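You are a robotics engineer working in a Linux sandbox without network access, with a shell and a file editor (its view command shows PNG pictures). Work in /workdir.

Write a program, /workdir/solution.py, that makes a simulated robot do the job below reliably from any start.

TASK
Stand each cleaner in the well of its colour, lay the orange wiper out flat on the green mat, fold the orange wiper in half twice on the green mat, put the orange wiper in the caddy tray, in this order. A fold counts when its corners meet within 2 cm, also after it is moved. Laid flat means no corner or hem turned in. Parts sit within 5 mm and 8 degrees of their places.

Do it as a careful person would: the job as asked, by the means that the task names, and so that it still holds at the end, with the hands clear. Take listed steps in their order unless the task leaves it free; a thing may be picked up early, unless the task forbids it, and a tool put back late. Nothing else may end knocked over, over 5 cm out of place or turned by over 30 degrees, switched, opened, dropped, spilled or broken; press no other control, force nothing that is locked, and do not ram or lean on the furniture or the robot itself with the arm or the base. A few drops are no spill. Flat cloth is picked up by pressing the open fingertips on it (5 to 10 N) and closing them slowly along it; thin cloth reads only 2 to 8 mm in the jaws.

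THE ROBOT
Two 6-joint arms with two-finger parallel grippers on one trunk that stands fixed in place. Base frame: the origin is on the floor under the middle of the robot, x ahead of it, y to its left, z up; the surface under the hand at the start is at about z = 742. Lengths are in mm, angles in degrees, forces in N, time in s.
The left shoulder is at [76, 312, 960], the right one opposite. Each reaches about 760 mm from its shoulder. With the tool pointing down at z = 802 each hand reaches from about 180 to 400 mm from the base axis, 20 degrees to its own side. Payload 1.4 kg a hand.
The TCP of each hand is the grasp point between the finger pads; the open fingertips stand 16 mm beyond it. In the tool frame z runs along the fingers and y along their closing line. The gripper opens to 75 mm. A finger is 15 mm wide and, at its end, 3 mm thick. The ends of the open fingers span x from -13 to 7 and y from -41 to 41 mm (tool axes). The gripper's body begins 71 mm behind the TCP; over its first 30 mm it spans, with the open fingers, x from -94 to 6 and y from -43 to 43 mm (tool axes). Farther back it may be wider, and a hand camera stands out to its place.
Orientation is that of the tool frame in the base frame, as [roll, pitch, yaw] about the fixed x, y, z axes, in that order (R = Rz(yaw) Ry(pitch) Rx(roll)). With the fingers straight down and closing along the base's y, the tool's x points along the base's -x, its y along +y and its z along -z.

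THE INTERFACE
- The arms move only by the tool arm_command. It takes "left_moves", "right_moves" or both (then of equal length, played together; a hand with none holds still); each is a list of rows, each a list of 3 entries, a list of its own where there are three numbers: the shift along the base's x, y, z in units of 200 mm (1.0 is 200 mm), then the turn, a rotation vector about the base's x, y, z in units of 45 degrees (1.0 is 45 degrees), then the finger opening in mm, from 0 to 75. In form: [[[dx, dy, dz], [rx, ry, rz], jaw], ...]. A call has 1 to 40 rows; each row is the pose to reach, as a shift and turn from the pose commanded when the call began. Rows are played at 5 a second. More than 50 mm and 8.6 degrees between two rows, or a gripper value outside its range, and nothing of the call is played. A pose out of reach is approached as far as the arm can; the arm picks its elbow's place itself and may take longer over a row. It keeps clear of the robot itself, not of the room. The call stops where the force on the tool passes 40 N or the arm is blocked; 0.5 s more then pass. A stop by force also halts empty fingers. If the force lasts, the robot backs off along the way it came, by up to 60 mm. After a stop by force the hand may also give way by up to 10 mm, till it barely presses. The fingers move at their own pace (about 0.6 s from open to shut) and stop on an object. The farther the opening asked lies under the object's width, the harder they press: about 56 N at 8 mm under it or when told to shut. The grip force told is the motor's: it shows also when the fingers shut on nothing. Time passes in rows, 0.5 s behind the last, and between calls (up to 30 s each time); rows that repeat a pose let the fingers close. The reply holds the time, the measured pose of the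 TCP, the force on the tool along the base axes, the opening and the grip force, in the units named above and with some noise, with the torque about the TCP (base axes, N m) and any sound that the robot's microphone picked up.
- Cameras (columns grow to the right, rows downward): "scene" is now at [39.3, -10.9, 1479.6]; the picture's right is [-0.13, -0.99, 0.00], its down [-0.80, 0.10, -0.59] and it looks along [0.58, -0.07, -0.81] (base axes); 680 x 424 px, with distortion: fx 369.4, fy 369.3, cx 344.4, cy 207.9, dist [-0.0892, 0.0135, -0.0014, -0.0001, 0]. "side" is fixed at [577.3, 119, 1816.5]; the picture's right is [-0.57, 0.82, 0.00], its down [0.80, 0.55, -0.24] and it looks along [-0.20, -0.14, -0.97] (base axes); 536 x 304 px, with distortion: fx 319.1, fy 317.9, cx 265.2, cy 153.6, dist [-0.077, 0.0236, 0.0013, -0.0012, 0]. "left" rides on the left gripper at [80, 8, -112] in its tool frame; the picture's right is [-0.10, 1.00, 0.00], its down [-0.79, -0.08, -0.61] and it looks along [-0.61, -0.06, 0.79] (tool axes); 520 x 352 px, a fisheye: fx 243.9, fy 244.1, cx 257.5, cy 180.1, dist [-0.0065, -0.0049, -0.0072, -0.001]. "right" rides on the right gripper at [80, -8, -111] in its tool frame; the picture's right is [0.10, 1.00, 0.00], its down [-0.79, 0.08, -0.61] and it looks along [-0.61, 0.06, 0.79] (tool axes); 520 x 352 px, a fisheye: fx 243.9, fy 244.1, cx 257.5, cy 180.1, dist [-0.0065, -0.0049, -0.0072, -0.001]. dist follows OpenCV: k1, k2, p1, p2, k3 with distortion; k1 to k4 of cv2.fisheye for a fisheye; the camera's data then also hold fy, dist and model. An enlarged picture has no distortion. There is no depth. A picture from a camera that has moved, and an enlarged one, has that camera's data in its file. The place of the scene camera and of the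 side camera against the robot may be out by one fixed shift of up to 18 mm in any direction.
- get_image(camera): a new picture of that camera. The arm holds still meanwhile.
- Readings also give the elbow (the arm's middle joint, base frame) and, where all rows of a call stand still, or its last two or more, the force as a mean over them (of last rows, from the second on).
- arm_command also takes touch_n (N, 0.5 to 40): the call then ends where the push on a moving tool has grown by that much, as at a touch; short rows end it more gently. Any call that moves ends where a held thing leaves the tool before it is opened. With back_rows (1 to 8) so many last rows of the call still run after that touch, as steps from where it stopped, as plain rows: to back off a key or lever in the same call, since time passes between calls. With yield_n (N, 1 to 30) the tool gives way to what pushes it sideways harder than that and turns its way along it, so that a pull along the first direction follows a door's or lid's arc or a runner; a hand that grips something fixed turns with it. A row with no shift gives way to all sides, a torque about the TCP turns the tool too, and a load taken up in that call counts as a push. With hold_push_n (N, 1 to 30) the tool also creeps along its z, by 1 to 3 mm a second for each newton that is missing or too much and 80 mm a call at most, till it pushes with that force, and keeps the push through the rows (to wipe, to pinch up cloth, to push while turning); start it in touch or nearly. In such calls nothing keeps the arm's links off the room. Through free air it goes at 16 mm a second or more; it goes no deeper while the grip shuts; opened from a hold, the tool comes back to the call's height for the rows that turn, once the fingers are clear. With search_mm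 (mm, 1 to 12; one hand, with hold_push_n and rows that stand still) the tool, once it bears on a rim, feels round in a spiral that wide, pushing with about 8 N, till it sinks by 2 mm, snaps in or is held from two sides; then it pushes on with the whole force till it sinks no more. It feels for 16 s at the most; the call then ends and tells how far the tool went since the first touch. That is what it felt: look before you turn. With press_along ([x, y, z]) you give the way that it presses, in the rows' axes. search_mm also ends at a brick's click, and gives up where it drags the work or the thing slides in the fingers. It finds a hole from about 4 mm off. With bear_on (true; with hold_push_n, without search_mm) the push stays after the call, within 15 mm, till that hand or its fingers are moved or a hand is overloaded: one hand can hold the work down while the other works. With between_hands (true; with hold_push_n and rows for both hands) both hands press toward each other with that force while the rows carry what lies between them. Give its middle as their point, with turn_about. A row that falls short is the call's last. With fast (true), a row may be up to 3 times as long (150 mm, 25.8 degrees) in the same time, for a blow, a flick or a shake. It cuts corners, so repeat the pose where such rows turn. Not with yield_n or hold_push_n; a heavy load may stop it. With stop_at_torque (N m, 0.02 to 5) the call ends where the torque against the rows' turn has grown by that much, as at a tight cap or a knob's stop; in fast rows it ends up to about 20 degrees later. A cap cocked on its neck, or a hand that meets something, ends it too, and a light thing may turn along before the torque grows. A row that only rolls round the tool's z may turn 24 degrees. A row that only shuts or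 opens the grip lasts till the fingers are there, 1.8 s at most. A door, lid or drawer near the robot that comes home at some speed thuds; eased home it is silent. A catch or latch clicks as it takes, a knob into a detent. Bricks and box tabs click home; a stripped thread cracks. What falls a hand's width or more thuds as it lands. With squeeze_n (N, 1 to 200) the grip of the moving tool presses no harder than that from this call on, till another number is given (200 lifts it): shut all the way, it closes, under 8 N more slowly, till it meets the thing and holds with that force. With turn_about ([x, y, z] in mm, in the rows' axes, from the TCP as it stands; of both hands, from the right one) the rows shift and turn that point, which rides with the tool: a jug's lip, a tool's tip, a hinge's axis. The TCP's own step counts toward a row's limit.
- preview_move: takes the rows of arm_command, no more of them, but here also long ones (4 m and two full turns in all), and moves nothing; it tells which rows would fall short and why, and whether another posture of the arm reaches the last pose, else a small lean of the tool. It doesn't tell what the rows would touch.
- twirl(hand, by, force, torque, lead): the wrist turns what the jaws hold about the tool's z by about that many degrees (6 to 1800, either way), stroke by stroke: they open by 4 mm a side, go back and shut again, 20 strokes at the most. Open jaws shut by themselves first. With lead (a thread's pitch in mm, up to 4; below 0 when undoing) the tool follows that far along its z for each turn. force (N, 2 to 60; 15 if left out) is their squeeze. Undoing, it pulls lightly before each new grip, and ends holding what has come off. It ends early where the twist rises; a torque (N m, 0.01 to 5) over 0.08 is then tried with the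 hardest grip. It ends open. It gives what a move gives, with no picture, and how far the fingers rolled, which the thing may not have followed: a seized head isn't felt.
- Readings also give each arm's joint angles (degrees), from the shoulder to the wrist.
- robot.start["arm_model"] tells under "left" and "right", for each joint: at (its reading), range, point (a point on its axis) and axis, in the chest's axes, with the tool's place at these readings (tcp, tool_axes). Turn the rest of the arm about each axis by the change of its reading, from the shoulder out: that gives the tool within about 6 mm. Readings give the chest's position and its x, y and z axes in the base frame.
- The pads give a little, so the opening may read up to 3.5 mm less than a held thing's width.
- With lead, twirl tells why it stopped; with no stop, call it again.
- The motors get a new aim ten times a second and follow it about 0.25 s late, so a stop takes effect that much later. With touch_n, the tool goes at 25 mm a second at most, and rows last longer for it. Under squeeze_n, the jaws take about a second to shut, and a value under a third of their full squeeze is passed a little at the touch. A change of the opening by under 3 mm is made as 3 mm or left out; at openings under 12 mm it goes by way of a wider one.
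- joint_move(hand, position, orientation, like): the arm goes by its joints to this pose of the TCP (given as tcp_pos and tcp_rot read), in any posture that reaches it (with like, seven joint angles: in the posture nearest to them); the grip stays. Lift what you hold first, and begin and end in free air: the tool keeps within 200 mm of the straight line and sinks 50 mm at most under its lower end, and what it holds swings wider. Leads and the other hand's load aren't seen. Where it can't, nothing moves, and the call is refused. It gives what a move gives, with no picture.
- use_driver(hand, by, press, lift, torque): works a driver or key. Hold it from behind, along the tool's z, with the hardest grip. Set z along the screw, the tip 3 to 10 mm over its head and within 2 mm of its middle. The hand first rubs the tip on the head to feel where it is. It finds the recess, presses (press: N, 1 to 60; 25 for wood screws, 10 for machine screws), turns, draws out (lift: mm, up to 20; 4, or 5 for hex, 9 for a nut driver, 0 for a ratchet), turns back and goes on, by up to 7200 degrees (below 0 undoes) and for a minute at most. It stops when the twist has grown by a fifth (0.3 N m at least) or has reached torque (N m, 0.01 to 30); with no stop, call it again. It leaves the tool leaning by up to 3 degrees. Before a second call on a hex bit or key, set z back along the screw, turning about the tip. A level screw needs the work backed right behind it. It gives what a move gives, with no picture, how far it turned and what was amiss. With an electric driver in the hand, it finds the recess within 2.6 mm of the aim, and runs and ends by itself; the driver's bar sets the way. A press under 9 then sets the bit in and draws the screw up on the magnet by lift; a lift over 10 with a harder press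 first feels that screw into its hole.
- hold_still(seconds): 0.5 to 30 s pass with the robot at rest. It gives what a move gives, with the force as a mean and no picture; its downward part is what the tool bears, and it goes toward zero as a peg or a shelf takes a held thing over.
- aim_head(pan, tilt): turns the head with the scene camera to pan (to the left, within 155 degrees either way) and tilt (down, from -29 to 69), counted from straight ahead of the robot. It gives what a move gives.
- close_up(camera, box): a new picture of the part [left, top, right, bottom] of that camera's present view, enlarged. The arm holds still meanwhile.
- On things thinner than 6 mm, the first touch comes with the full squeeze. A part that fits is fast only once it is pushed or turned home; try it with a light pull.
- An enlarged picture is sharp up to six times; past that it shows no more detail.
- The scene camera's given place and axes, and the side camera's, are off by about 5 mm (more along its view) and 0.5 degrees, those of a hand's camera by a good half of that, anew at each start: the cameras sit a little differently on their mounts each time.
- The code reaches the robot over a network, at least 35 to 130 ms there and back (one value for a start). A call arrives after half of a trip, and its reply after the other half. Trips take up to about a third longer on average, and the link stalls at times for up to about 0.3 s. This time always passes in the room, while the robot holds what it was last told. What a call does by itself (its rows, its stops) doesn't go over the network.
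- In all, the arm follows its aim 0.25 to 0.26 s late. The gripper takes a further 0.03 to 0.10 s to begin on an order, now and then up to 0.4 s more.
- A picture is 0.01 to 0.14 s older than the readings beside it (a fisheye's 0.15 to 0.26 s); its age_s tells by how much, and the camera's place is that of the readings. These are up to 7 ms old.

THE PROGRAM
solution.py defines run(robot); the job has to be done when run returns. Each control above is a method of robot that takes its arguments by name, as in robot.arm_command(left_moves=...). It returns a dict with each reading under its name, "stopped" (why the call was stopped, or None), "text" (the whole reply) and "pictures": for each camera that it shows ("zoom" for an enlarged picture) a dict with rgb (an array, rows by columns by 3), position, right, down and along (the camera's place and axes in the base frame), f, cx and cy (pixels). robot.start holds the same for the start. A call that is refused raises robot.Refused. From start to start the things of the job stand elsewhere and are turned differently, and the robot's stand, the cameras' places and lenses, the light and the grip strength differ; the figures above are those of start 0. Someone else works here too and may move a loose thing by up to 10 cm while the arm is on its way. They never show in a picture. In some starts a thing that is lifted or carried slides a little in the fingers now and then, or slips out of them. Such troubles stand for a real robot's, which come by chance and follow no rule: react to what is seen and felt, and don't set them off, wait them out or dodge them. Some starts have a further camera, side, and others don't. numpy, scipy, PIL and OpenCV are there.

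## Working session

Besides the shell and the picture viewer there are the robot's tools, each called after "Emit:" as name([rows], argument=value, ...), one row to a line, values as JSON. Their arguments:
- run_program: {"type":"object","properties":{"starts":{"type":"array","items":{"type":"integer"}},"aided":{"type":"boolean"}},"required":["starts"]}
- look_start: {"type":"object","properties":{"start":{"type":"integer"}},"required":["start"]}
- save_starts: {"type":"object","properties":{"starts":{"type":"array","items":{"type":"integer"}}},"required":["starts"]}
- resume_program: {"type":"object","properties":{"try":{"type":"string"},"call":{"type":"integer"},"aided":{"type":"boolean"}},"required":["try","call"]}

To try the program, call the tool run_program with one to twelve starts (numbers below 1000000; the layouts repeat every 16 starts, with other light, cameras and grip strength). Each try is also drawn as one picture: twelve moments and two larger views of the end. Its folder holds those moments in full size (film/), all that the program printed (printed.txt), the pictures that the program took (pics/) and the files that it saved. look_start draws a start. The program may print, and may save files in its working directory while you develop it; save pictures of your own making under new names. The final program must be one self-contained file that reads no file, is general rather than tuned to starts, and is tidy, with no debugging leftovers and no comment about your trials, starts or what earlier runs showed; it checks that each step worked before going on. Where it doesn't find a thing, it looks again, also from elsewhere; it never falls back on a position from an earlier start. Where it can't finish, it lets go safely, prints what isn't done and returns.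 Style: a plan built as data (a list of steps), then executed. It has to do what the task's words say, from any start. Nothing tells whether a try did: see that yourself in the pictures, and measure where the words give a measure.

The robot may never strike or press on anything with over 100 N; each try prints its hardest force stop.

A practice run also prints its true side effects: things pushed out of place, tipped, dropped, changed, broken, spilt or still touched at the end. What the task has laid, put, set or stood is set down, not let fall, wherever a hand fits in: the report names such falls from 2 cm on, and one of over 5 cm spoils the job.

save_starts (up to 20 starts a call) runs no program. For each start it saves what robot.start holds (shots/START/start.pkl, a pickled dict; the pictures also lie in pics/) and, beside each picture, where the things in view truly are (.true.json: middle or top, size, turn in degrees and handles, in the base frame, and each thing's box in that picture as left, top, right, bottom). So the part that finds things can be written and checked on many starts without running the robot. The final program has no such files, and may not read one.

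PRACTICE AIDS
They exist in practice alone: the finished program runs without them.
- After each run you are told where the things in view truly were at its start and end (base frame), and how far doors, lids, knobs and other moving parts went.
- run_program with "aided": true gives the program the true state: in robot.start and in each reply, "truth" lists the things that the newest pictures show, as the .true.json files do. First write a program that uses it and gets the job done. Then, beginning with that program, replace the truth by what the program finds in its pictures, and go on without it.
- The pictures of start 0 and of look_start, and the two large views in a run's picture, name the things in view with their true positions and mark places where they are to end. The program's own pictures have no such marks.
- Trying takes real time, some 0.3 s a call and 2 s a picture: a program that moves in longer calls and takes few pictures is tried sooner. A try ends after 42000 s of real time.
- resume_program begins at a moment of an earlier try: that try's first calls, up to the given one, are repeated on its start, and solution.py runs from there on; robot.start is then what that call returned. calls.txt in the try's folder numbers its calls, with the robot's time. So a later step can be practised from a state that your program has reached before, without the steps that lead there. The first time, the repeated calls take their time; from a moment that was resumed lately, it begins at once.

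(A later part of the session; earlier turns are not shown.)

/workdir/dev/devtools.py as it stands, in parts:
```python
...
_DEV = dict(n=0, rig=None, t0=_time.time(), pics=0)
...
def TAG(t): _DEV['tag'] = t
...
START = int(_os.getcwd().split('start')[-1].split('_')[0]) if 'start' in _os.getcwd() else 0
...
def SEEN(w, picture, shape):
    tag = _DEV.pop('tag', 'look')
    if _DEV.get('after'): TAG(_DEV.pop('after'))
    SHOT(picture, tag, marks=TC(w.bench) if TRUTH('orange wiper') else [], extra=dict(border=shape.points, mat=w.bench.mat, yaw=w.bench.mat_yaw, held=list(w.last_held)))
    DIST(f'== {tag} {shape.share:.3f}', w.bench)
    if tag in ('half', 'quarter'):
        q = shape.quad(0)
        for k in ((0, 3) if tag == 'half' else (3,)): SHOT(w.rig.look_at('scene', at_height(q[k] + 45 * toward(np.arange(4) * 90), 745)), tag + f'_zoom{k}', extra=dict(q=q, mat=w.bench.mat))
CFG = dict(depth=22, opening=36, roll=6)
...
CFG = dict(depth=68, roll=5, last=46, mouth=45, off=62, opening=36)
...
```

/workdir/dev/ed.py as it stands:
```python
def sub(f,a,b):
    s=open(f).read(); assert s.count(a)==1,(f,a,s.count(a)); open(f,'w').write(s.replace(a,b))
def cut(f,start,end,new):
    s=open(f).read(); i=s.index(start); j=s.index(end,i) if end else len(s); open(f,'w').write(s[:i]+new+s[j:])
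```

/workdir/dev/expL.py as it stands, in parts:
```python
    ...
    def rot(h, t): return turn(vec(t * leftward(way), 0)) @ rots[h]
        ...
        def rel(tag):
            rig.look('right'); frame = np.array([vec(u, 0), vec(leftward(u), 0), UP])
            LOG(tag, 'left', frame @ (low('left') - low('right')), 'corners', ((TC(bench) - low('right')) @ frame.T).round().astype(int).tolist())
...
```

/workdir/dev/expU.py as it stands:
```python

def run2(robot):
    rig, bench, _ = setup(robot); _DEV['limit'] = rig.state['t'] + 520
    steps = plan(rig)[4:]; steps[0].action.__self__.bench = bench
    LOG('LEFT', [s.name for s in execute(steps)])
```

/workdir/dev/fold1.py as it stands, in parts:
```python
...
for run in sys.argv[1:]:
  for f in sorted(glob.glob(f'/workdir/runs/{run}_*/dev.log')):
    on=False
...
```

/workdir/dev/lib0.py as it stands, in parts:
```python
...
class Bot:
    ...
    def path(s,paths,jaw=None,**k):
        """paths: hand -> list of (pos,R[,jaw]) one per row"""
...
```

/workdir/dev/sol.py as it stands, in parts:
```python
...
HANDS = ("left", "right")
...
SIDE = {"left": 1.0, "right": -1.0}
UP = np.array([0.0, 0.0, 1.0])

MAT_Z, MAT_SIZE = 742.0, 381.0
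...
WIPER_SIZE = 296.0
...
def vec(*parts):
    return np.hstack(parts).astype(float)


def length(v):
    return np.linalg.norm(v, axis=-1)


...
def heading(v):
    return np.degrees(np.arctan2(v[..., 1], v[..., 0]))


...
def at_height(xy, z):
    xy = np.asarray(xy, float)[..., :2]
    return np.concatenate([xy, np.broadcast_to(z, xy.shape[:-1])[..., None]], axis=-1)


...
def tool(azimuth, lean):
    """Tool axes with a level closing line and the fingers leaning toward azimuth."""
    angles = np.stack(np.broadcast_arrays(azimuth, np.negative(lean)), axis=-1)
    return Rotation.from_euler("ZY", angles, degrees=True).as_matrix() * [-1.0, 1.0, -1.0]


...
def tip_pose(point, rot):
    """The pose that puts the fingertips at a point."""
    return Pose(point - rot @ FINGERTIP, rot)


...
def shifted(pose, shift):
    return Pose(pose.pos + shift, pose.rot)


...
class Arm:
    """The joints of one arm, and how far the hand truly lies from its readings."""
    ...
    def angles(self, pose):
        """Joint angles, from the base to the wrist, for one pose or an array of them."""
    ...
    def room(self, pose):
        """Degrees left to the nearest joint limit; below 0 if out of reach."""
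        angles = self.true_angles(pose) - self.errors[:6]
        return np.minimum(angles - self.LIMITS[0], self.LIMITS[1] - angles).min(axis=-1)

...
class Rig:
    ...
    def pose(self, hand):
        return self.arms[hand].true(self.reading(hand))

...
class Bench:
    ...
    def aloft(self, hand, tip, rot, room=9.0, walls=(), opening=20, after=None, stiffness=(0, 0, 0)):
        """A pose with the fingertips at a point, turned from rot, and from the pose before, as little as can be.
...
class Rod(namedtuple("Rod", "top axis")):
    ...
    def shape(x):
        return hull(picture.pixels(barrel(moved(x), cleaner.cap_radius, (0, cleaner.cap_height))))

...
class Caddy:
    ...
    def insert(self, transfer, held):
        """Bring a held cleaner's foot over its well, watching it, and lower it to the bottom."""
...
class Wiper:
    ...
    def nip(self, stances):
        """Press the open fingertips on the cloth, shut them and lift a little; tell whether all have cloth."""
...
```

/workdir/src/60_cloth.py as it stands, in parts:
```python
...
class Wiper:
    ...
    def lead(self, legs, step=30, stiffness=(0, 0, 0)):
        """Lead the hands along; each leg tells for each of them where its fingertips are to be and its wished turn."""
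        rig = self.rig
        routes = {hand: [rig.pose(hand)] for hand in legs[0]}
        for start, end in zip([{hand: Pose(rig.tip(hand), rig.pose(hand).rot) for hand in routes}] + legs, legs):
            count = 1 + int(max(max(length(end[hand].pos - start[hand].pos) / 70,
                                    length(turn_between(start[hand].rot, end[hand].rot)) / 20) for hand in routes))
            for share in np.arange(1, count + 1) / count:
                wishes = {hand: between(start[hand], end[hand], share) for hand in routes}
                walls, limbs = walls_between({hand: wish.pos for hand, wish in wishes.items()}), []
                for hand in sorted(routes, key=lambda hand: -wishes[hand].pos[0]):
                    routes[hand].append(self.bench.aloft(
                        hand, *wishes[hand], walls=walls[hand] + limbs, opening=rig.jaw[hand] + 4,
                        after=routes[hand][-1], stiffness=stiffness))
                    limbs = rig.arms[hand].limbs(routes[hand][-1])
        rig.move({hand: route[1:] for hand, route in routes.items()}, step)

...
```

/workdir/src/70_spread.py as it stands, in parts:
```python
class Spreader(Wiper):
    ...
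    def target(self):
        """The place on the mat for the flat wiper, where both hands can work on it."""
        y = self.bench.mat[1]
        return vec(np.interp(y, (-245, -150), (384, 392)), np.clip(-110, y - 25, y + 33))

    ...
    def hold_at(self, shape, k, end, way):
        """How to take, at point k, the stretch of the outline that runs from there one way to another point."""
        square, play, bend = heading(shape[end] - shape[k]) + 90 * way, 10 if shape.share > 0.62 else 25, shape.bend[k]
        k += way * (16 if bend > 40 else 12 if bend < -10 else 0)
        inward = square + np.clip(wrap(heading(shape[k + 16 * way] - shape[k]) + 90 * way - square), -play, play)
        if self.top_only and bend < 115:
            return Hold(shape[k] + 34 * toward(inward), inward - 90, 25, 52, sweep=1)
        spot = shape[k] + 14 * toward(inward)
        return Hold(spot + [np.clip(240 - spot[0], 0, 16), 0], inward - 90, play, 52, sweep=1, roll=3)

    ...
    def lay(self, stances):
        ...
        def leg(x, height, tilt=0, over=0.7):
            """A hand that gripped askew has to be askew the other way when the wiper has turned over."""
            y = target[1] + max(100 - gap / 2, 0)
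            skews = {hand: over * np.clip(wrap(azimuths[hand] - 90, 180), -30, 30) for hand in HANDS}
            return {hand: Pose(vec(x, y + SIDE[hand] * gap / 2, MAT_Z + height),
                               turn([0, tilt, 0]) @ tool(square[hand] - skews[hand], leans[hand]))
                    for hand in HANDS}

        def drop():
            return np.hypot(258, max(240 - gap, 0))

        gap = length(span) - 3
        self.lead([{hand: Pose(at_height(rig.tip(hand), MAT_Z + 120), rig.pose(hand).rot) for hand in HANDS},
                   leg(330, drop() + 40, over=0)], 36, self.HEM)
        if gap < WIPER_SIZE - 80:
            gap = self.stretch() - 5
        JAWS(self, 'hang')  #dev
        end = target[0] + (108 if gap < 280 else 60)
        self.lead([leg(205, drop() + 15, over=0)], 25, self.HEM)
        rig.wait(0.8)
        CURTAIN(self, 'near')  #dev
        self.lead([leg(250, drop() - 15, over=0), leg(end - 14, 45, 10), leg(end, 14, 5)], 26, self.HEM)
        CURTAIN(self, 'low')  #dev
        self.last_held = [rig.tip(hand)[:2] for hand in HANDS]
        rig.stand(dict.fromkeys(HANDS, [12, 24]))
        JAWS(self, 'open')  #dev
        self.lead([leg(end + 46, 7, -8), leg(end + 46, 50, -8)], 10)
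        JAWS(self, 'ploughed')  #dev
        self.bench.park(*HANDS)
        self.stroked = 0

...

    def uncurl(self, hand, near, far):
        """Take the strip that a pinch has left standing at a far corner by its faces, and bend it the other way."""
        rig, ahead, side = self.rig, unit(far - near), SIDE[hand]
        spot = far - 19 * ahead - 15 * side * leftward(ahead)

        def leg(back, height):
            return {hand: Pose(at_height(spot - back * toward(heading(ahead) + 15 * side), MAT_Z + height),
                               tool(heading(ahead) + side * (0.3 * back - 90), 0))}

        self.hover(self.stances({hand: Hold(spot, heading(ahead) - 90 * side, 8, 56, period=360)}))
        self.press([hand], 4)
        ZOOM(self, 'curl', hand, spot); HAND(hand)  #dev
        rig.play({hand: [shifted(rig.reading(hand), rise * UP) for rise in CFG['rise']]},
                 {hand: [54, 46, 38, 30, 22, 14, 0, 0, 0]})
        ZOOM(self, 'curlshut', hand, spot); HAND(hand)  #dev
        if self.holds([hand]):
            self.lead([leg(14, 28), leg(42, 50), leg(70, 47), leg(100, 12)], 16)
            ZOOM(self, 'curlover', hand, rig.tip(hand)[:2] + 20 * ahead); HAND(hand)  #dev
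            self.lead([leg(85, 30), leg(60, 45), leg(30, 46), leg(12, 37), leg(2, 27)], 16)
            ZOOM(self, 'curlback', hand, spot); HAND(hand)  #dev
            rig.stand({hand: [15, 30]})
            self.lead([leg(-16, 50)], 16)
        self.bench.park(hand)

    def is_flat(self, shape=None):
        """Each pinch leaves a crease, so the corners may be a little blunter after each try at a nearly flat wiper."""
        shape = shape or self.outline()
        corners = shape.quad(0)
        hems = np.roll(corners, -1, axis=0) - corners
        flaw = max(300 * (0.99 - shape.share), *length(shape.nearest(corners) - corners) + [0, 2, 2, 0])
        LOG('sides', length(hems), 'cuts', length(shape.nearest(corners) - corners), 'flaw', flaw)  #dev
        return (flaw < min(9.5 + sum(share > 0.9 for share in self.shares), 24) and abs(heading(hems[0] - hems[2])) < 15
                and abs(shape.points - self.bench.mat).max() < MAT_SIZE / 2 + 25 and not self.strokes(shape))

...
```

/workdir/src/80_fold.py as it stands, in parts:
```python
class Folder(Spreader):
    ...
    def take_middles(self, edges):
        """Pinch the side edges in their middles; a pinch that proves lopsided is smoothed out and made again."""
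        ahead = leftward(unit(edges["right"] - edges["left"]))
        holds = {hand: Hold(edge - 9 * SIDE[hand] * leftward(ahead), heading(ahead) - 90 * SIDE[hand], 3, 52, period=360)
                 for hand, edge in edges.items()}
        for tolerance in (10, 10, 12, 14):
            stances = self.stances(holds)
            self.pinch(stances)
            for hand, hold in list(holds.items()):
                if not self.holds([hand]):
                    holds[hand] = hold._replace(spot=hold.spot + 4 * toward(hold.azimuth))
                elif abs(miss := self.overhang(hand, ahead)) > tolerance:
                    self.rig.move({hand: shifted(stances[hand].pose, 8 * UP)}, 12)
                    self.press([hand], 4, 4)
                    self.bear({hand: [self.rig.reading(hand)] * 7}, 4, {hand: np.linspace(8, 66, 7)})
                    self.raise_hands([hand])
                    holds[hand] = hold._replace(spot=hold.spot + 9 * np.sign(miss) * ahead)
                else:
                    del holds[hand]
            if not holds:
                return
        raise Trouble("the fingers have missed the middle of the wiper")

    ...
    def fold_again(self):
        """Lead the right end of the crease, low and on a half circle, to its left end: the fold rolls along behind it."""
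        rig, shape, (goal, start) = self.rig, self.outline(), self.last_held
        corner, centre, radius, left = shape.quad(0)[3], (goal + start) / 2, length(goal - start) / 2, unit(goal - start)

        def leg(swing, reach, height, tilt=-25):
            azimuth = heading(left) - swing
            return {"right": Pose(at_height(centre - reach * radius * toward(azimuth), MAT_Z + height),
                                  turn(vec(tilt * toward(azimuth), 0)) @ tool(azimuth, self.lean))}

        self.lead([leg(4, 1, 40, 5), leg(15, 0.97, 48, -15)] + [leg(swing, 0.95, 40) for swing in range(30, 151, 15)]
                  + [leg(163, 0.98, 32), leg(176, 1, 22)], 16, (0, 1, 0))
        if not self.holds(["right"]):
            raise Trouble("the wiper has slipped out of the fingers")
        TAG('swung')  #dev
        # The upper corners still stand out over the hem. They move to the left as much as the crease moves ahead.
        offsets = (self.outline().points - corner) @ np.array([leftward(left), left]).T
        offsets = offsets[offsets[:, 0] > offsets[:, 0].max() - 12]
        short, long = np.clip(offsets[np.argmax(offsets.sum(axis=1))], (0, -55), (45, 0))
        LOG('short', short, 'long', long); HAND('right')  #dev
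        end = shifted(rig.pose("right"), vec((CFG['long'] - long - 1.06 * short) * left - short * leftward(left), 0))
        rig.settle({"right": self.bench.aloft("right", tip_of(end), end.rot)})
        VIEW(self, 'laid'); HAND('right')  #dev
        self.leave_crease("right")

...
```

```bash
cd /workdir/dev; cat > lays.py <<'EOF'
"""lays.py RUNS: per lay with both true corners: nip widths, roll at low, corner rel. to tip at low and afterwards (ahead, outward, height)"""
import sys,glob,re,numpy as np
for run in sys.argv[1:]:
  for f in sorted(glob.glob(f'/workdir/runs/{run}_*/dev.log')):
    low=None; nip=None; before=0
    for l in open(f):
        m=re.search(r'NIP (\[.*\])',l)
        if m: nip=eval(m[1])
        m=re.search(r'\] low C (.*) d ',l)
        if m: low=np.array(eval(m[1])); tips=None
        m=re.search(r'dirs (\[array.*\)\]) (\[.*?\]) (\[\[.*\]\])',l)
        if m and low is not None: tips=np.array(eval(m[3])); dirs=eval(m[1].replace('array','np.array'))
        m=re.search(r'== (\w+) ([\d.]+) C (.*) d .* open ([\d.]+)',l)
        if m:
            c=np.array(eval(m[3]))
            if low is not None and tips is not None and float(m[4])>.83:
                out=[f"{f.split('start')[1].split('/')[0]} {before:.2f}->{m[4]:4} gap{tips[0][1]-tips[1][1]:.0f}"]
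                for h in (0,1):
                    k=np.argmin(np.linalg.norm(low-tips[h],axis=1)); s=np.array([1,1-2*h,1]); o=np.array([*tips[h][:2],743])
                    out.append(f"{'LR'[h]} w{nip[h]:.1f} r{dirs[h][0]:3.0f},{dirs[h][1]:3.0f} {str(((low[k]-o)*s).astype(int).tolist()):14}>{str(((c[k]-o)*s).astype(int).tolist()):14}".replace(', ',','))
                print(*out)
            low=None; before=float(m[4])
EOF
python lays.py 084
```

```text
133 0.86->0.94 gap221 L w2.0 r  9,-3 [-18,27,18] >[25,29,4]    R w1.6 r -4,15 [7,25,18]   >[18,22,12]  
133 0.81->0.95 gap201 L w2.4 r  0,-18 [-10,35,18] >[46,32,12]   R w2.4 r -3,15 [-6,21,32]  >[23,37,14]  
133 0.95->0.97 gap221 L w2.0 r 10,-3 [2,26,42]   >[28,33,1]    R w2.4 r -4,15 [-2,20,26]  >[27,28,12]  
133 0.96->0.84 gap204 L w2.4 r 24,-6 [24,1,13]   >[50,-14,0]   R w2.4 r -5, 8 [-8,22,16]  >[27,26,16]  
133 0.84->0.97 gap220 L w2.0 r 10,-3 [1,26,44]   >[29,33,1]    R w2.4 r -3,19 [-4,23,25]  >[27,29,13]  
134 0.75->0.92 gap225 L w2.0 r  6,-9 [4,24,13]   >[32,30,5]    R w2.3 r -5,10 [4,17,39]   >[25,24,0]   
134 0.92->0.85 gap205 L w3.5 r  5,-11 [-8,17,25]  >[53,33,0]    R w2.3 r -1,20 [-1,15,35]  >[46,17,0]   
134 0.85->0.93 gap230 L w2.7 r  5,-9 [-3,24,43]  >[46,23,6]    R w2.0 r -2,15 [1,7,40]    >[40,18,0]   
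134 0.93->0.95 gap227 L w2.3 r  4,-9 [-14,14,26] >[46,25,2]    R w2.3 r -3,15 [0,28,16]   >[41,23,11]  
135 0.86->0.92 gap223 L w8.3 r  8,-3 [-23,12,3]  >[20,32,10]   R w2.3 r -3,15 [-26,15,29] >[59,32,11]  
135 0.92->0.93 gap234 L w2.3 r -2,-15 [2,42,24]   >[20,40,4]    R w1.8 r -4, 5 [-7,6,8]    >[41,2,23]   
135 0.80->0.86 gap214 L w2.1 r  9,-3 [-13,26,16] >[78,21,17]   R w2.6 r -2,15 [-8,29,16]  >[4,31,4]    
135 0.86->0.91 gap220 L w1.8 r 10,-4 [-11,22,27] >[37,37,3]    R w2.3 r -4,11 [-17,19,5]  >[4,27,9]    
135 0.91->0.95 gap217 L w2.3 r  9,-3 [-10,28,10] >[22,36,16]   R w2.3 r -5, 6 [-24,19,13] >[56,29,1]   
136 0.96->0.98 gap229 L w2.0 r  5,-14 [-10,24,10] >[28,28,7]    R w2.0 r -4, 0 [-8,20,26]  >[25,32,10]  
136 0.92->0.97 gap236 L w2.4 r  0,-19 [-6,28,9]   >[26,29,10]   R w2.2 r -4,-0 [-9,30,15]  >[23,32,12]  
137 0.93->0.95 gap232 L w2.9 r 15,-2 [-11,13,38] >[38,30,8]    R w2.2 r -4,10 [-10,27,13] >[15,23,15]  
137 0.92->0.95 gap220 L w2.2 r 16,-4 [-5,33,9]   >[24,34,9]    R w8.3 r -4,15 [-14,23,12] >[29,36,17]  
140 0.66->0.96 gap212 L w2.0 r  5,-4 [-7,20,31]  >[46,32,0]    R w2.6 r -5, 5 [-2,16,38]  >[27,36,0]   
140 0.97->0.98 gap231 L w1.7 r  5,-4 [-1,18,41]  >[31,34,0]    R w1.7 r -3,15 [-2,11,37]  >[23,22,0]   
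140 0.98->0.97 gap223 L w2.3 r  5,-2 [0,11,40]   >[38,31,0]    R w1.7 r -4,20 [-2,22,34]  >[21,28,0]   
142 0.74->0.97 gap212 L w3.0 r  3,-12 [-10,18,28] >[37,29,14]   R w2.3 r -2,20 [-4,19,12]  >[36,31,22]  
145 0.50->0.88 gap207 L w7.1 r  8,-17 [24,45,40]  >[59,44,0]    R w2.4 r -6, 5 [-7,19,3]   >[17,18,13]  
145 0.88->0.98 gap220 L w2.0 r 60,-0 [-3,32,17]  >[32,32,15]   R w2.4 r -5,-0 [-9,24,15]  >[33,32,7]   
145 0.98->0.95 gap228 L w1.7 r 22,-4 [10,6,30]   >[52,14,0]    R w2.4 r -4,10 [5,14,31]   >[44,18,15]  
145 0.96->0.98 gap198 L w2.0 r 12,-20 [-19,49,2]  >[14,59,19]   R w2.0 r -5,10 [-6,27,19]  >[36,30,7]   
146 0.93->0.97 gap217 L w2.2 r 29,-11 [-12,28,16] >[61,26,22]   R w2.2 r-10, 0 [-7,28,16]  >[30,34,9]   
146 0.98->0.94 gap223 L w2.2 r 30,-6 [-12,30,5]  >[61,26,16]   R w2.2 r -4,10 [-5,27,18]  >[26,31,16]  
146 0.94->0.95 gap221 L w2.2 r 37,-7 [-12,27,12] >[67,26,21]   R w2.0 r -4,10 [-9,24,16]  >[36,29,9]   
146 0.97->0.95 gap227 L w2.2 r 30,-6 [-12,31,2]  >[60,26,15]   R w2.2 r -4,10 [-6,28,19]  >[32,31,19]  
146 0.52->0.87 gap219 L w8.1 r 32,-5 [-35,21,6]  >[-15,10,2]   R w2.0 r -5,-0 [-18,25,15] >[19,19,38]  
146 0.87->0.95 gap231 L w2.5 r 30,-6 [-12,31,3]  >[53,27,15]   R w2.5 r -4, 4 [1,19,16]   >[30,22,16]  
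147 0.74->0.89 gap225 L w2.1 r 16,-4 [1,-8,17]   >[27,6,18]    R w2.3 r -4, 4 [-14,18,11] >[26,23,24]  
147 0.89->0.96 gap222 L w2.3 r  5,-14 [-10,25,16] >[26,32,11]   R w2.1 r -5,-0 [-6,28,17]  >[27,30,15]  
```

```bash
cd /workdir/dev; python - <<'EOF'
from sol import *
np.set_printoptions(precision=0,suppress=True,linewidth=200)
for hand in HANDS:
  arm=Arm(hand)
  for my in (-245,-195,-145,-95,-45):
    t=vec(np.interp(my,(-245,-150),(384,392)),np.clip(-110,my-25,my+33))
    for dx in (108,154):
        tip=at_height(t+[dx,112*SIDE[hand]],MAT_Z+14); leans=np.arange(0,41,5.)
        print(hand,my,dx,arm.room(tip_pose(tip,tool(-88*SIDE[hand],leans))), arm.angles(tip_pose(tip,tool(-88*SIDE[hand],15))))
EOF
```

```text
left -245 108 [-13. -13. -13. -13. -13. -13.   7.  21.  30.] [-43.  84.  14.  71. -11. -44.]
left -245 154 [-13. -13. -13. -13. -13. -13. -13. -13. -13.] [-40.  85.  14.  71. -11. -47.]
left -195 108 [-13. -13. -13. -13.   2.  18.  28.  36.  37.] [-38.  84.  14.  72. -11. -49.]
left -195 154 [-13. -13. -13. -13. -13. -13. -13.   2.  16.] [-36.  84.  14.  72. -12. -51.]
left -145 108 [-13. -13.  -4.  15.  25.  33.  39.  40.  35.] [-34.  70.  41.  60. -12. -53.]
left -145 154 [-13. -13. -13. -13. -13. -13.  10.  20.  27.] [-31.  84.  14.  74. -12. -56.]
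left -95 108 [-13. -13.  -1.  16.  26.  33.  40.  40.  35.] [-34.  70.  42.  59. -12. -53.]
left -95 154 [-13. -13. -13. -13. -13. -13.  11.  21.  28.] [-31.  84.  14.  74. -13. -56.]
left -45 108 [-13.  12.  22.  30.  37.  42.  43.  38.  34.] [-30.  63.  57.  53. -13. -57.]
left -45 154 [-13. -13. -13. -13.   4.  16.  24.  30.  33.] [-28.  84.  14.  75. -13. -60.]
right -245 108 [33. 31. 28. 26. 24. 21. 19. 16. 13.] [-4. 47. 86. 47. 15. 92.]
right -245 154 [32. 30. 29. 27. 24. 22. 20. 17. 14.] [-3. 57. 67. 56. 15. 91.]
right -195 108 [39. 37. 35. 33. 31. 29. 26. 24. 21.] [ 3. 47. 85. 46. 15. 85.]
right -195 154 [30. 31. 32. 33. 31. 29. 27. 24. 22.] [ 3. 58. 66. 55. 15. 85.]
right -145 108 [37. 40. 41. 40. 38. 36. 34. 32. 30.] [ 9. 49. 83. 45. 15. 78.]
right -145 154 [26. 29. 31. 33. 34. 35. 34. 32. 30.] [ 8. 60. 62. 55. 15. 79.]
right -95 108 [37. 39. 41. 40. 38. 36. 34. 32. 30.] [10. 49. 83. 45. 15. 78.]
right -95 154 [26. 29. 31. 33. 34. 35. 34. 32. 30.] [ 9. 60. 62. 55. 15. 79.]
right -45 108 [35. 38. 40. 43. 43. 42. 40. 35. 30.] [15. 50. 80. 45. 14. 73.]
right -45 154 [19. 25. 29. 32. 35. 36. 38. 35. 30.] [13. 61. 59. 56. 14. 74.]
```

```bash
cd /workdir/dev; cat > mid.py <<'EOF'
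import sys,glob,re,numpy as np
for run in sys.argv[1:]:
  for f in sorted(glob.glob(f'/workdir/runs/{run}_*/dev.log')):
    on=False
    for l in open(f):
        if 'FLAT' in l: on=True; c=None; T={}; out=[f.split('start')[1].split('/')[0]]; seen=set()
        if not on: continue
        if c is None and '== ' in l: c=np.array(eval(re.search(r' C (.*) d ',l)[1]))
        m=re.search(r'down (?:\[(.*?)\] )?(left|right) tip \[(.*?)\] az (\S+) lean (\S+)',l)
        if m and m[2] not in T: T[m[2]]=(np.array(m[1].split(),float),np.array(m[3].split(),float),float(m[4]),float(m[5]))
        m=re.search(r'overhang (left|right) \[(.*?)\] (\S+)',l)
        if m and m[1] not in seen:
            seen.add(m[1]); cmd,tip,az,lean=T[m[1]]; p=c[np.argsort(np.linalg.norm(c-cmd,axis=1))[:2]]; n,fa=p[np.argsort(p[:,0])]; u=(fa-n)[:2]/np.linalg.norm((fa-n)[:2])
            out.append(f"{m[1][0]}: cmd {(cmd-n)[:2]@u:.0f}/{(fa-cmd)[:2]@u:.0f} tip {(tip-n)[:2]@u:.0f}/{(fa-tip)[:2]@u:.0f} in{abs(np.cross([*u,0],tip-n)[2]):3.0f} h{n[2]-743},{fa[2]-743} daz{(az-np.degrees(np.arctan2(u[1],u[0])))%180-90:+.0f} ln{lean:.0f} {[round(float(x)) for x in m[2].split()]}".ljust(68))
            if len(seen)==2: print(*out); on=False
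EOF
python mid.py 081 084
```

```text
123 l: cmd 151/144 tip 152/143 in  2 h0,5 daz-3 ln-5 [-143, 122]         r: cmd 145/148 tip 145/148 in  6 h0,14 daz-3 ln-0 [-136, 130]       
123 l: cmd 150/143 tip 151/142 in  7 h0,5 daz-1 ln0 [-145, 124]          r: cmd 146/141 tip 146/141 in  7 h0,14 daz-2 ln-0 [-136, 132]       
124 l: cmd 146/147 tip 146/147 in 11 h0,8 daz-0 ln-0 [-130, 137]         r: cmd 143/139 tip 142/140 in  6 h0,10 daz-1 ln-0 [-131, 133]       
125 l: cmd 143/140 tip 145/138 in  6 h0,19 daz+3 ln-10 [-130, 135]       r: cmd 150/145 tip 149/146 in  8 h0,7 daz+2 ln5 [-133, 129]         
127 l: cmd 144/142 tip 144/141 in 11 h0,1 daz-1 ln-0 [-129, 140]         r: cmd 145/147 tip 146/146 in  4 h2,5 daz-2 ln0 [-134, 132]         
129 l: cmd 146/146 tip 146/146 in  9 h0,7 daz+0 ln0 [-128, 139]          r: cmd 147/146 tip 147/146 in  8 h0,4 daz-1 ln-0 [-133, 130]        
130 l: cmd 142/149 tip 143/148 in 12 h2,6 daz+6 ln10 [-125, 142]         r: cmd 144/150 tip 144/150 in  1 h0,4 daz-3 ln-0 [-135, 128]        
131 l: cmd 146/145 tip 147/144 in 11 h0,9 daz-2 ln-5 [-129, 143]         r: cmd 145/142 tip 146/141 in  0 h0,6 daz-4 ln-0 [-128, 133]        
133 l: cmd 141/150 tip 140/151 in  5 h0,1 daz+2 ln-0 [-131, 134]         r: cmd 146/140 tip 145/141 in  7 h0,13 daz+1 ln-0 [-128, 134]       
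136 l: cmd 147/143 tip 148/142 in  6 h0,8 daz-1 ln-5 [-133, 136]         r: cmd 145/145 tip 146/144 in  9 h1,10 daz-2 ln-0 [-133, 135]       
136 l: cmd 149/144 tip 150/143 in  8 h0,10 daz-2 ln-5 [-131, 132]        r: cmd 149/141 tip 150/140 in  8 h9,12 daz+0 ln0 [-134, 134]        
137 l: cmd 133/135 tip 133/135 in  9 h0,9 daz-5 ln-0 [-138, 124]         r: cmd 141/142 tip 141/142 in  8 h1,17 daz-4 ln-0 [-121, 133]       
138 l: cmd 147/148 tip 148/147 in  5 h0,7 daz+1 ln-10 [-138, 137]        r: cmd 143/146 tip 143/146 in  5 h0,10 daz-3 ln5 [-130, 131]        
140 l: cmd 142/138 tip 142/138 in  8 h1,17 daz+2 ln-0 [-132, 135]        r: cmd 143/149 tip 143/149 in  8 h1,0 daz+1 ln-0 [-120, 135]        
140 l: cmd 142/147 tip 142/147 in  9 h1,0 daz+3 ln-5 [-111, 138]         r: cmd 143/147 tip 143/147 in  5 h12,0 daz+0 ln5 [-130, 128]        
142 l: cmd 143/144 tip 144/143 in  7 h0,9 daz+3 ln0 [-128, 140]          r: cmd 143/127 tip 144/127 in  3 h10,22 daz+0 ln-0 [-136, 134]      
145 l: cmd 145/139 tip 145/138 in  7 h20,15 daz-10 ln0 [-148, 130]       r: cmd 144/150 tip 144/150 in  3 h3,0 daz-4 ln-0 [-133, 131]        
145 l: cmd 153/126 tip 153/126 in  9 h4,18 daz-0 ln-0 [-137, 136]        r: cmd 145/149 tip 145/149 in  6 h5,7 daz-1 ln-0 [-130, 135]        
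146 l: cmd 150/138 tip 151/137 in  8 h0,15 daz-2 ln10 [-122, 142]        r: cmd 146/133 tip 146/133 in  6 h0,19 daz-3 ln-0 [-127, 124]       
146 l: cmd 147/137 tip 149/135 in 11 h0,15 daz-1 ln10 [-123, 126]        r: cmd 144/142 tip 144/142 in  3 h0,12 daz-4 ln-0 [-126, 134]       
147 l: cmd 143/141 tip 144/140 in  5 h0,11 daz-3 ln-5 [-140, 132]        r: cmd 145/136 tip 146/135 in  6 h0,15 daz-2 ln-0 [-130, 132]       
```

```bash
cd /workdir/dev; cat > fold2.py <<'EOF'
"""fold2.py RUNS: corners (top, third, second rel. to bottom; x ahead, y left, z) at swung / laid / quarter / tray"""
import sys,glob,re,numpy as np
for run in sys.argv[1:]:
  for f in sorted(glob.glob(f'/workdir/runs/{run}_*/dev.log')):
    order=None; out=[]; flat=False
    def flush():
        if len(out)>1: print(*out)
    for l in open(f):
        if 'FLAT' in l: flush(); flat=True; order=None; out=[f.split('start')[1].split('/')[0]]
        m=re.search(r'\] (?:== )?(\w+)(?: [\d.]+)? C (.*) d ',l)
        if m:
            c=np.array(eval(m[2]))
            if flat:
                mid=c.mean(0); order=[int(np.argmax((c-mid)[:,:2]@v)) for v in ((1,1),(-1,1),(-1,-1),(1,-1))]; flat=False; done=set()
            elif order and m[1] in('swung','laid','quarter','tray') and (m[1] not in done or m[1]=='swung'):
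                done.add(m[1]); d=c[order]-c[order[0]]; out.append(m[1][0].upper()+'|'.join(','.join(map(str,q)) for q in d[:0:-1][:3 if m[1] in('quarter','tray') else 2]))
        m=re.search(r'short (\S+) long (\S+)',l)
        if m: out.append(f'({float(m[1]):.0f},{float(m[2]):.0f})')
    flush()
EOF
python fold2.py 084
```

```text
133 S-4,-16,21|0,-49,3 (0,0) L-3,-14,20|1,-47,3 T12,14,13|-5,53,2|-3,-5,1
136 S-4,-5,16|-5,-1,7 (0,-2) L0,1,16|-2,5,7 T-13,3,14|-8,-3,7|-4,0,0
136 S-6,-18,28|-6,-22,0 (0,0) L-3,-14,28|-4,-20,2 T-6,16,22|-2,12,2|-6,10,2
137 S-24,-39,1|0,-10,7 (18,-40) L-8,-2,12|21,22,0
138 S-22,-34,13|-27,-22,2 (13,-25) L-6,-5,15|-10,7,4 T-8,10,15|-2,-4,5|1,-1,2
140 S-17,-16,2|19,-8,6 (11,-17) L-7,1,2|31,6,5
142 S-5,-12,18|-2,-25,14 (0,-1) L-1,-7,19|1,-21,15 T5,11,16|2,21,14|-3,-6,0
145 S-13,-16,12|-12,-18,2 (0,-1) L-10,-11,13|-9,-12,4 T0,19,16|0,17,7|-2,-1,7
146 S-17,-30,18|-20,-17,2 (5,-18) L-8,-11,20|-12,3,2 T4,22,21|5,-3,5|4,3,0
147 S-11,-31,20|-12,-14,13 (0,-6) L-8,-22,20|-9,-5,12 T-4,32,17|-1,19,13|2,21,1
```

```bash
cd /workdir; python - <<'EOF'
import sys; sys.path.insert(0,'dev')
from ed import *
cut('src/70_spread.py','    def uncurl(','    def is_flat(','')
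sub('src/70_spread.py',"        k += way * (16 if bend > 40 else 12 if bend < -10 else 0)\n","        along = min(CFG['along'], max(32, length(shape[end] - shape[k]) / 2 - 65))\n        k += way * (int(along / 2) if bend > 40 else 12 if bend < -10 else 0)\n")
sub('src/70_spread.py',"        if gap < WIPER_SIZE - 80:","        if gap < WIPER_SIZE - 16 - 2 * CFG['along']:")
sub('src/70_spread.py',"max(240 - gap, 0))","max(304 - 2 * CFG['along'] - gap, 0))")
sub('src/70_spread.py',"y = target[1] + max(100 - gap / 2, 0)","y = target[1] + max(132 - CFG['along'] - gap / 2, 0)")
sub('src/70_spread.py',"self.lead([leg(end + 46, 7, -8), leg(end + 46, 50, -8)], 10)","self.lead([leg(end + 14, 18), leg(end + 30, 15, -4), leg(end + 46, 6, -8), leg(end + 46, 50, -8)], 10)")
sub('src/60_cloth.py',"""                    routes[hand].append(self.bench.aloft(
                        hand, *wishes[hand], walls=walls[hand] + limbs, opening=rig.jaw[hand] + 4,
                        after=routes[hand][-1], stiffness=stiffness))
                    limbs = rig.arms[hand].limbs(routes[hand][-1])""","""                    pose = self.bench.aloft(hand, *wishes[hand], walls=walls[hand] + limbs, opening=rig.jaw[hand] + 4,
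                                            after=routes[hand][-1], stiffness=stiffness)
                    routes[hand].append(shifted(pose, rig.jaw[hand] / 2 * abs(pose.rot[2, 1]) * UP))
                    limbs = rig.arms[hand].limbs(pose)""")
sub('src/80_fold.py',"heading(ahead) - 90 * SIDE[hand], 3, 52, period=360)","heading(ahead) - 90 * SIDE[hand], 3, CFG['wide'], period=360)")
sub('src/80_fold.py',"+ [leg(163, 0.98, 32), leg(176, 1, 22)], 16","+ [leg(160, 0.98, 32), leg(169, 1, 22)], 16")
sub('src/80_fold.py',"(0, -55), (45, 0))","(0, -65), (55, -5))")
sub('dev/devtools.py',"    if _DEV.get('after'): TAG(_DEV.pop('after'))","    if _DEV.get('after') and (tag == 'swung' or _DEV['after'] == 'half'): TAG(_DEV.pop('after'))")
open('dev/devtools.py','a').write("CFG.update(along=(20, 46, 58)[START % 3], wide=60, long=9)\n")
EOF
./build.sh dev/devtools.py dev/setup.py dev/expU.py; ls /tmp/dry; cd /tmp/dry && timeout 500 python k.py lay fold2 | tail -20
```

```text
a.txt
b.txt
c.py
calib_left.pkl
calib_right.pkl
dev.log
g1.py
g2.py
g3.py
g4.py
k.py
k2.py
m.py
my
r1.py
r2.py
r3.py
s.py
s2.py
s3.py
s4.py
state.pkl
t.py
t2.py
trials.pkl
(360, -95)
   lay 36 s cpu 3 room/clear/gap/limb/tilt [  8  15  99  82 -31]     Traceback (most recent call last):
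  File "/tmp/dry/k.py", line 44, in <module>
    try: f()
         ~^^
  File "/workdir/solution.py", line 1698, in fold_again
    rig, shape, (goal, start) = self.rig, self.outline(), self.last_held
                ^^^^^^^^^^^^^
ValueError: not enough values to unpack (expected 2, got 0)
```

```bash
cd /tmp/dry && timeout 550 python k.py fold1 fold2 | tail -12
```

```text
(360, -245)
   fold1 30 s cpu 2 room/clear/gap/limb/tilt [ 10  22  93  69 -25]     
   fold2 13 s cpu 1 room/clear/gap/limb/tilt [ 11  15  99  99 -25]     
(360, -45)
   fold1 29 s cpu 2 room/clear/gap/limb/tilt [ 11  22  85  13 -25]     
   fold2 14 s cpu 1 room/clear/gap/limb/tilt [  9  24  99  99 -25]     
(360, -195)
   fold1 31 s cpu 2 room/clear/gap/limb/tilt [  2  22  67  12 -25] l[389 -23 786]    
   fold2 13 s cpu 1 room/clear/gap/limb/tilt [ 12  24  99  99 -25]     
(410, -145)
   fold1 30 s cpu 2 room/clear/gap/limb/tilt [  9  26  86  29 -25]     
   fold2 13 s cpu 1 room/clear/gap/limb/tilt [  9  25  99  99 -25]     
```

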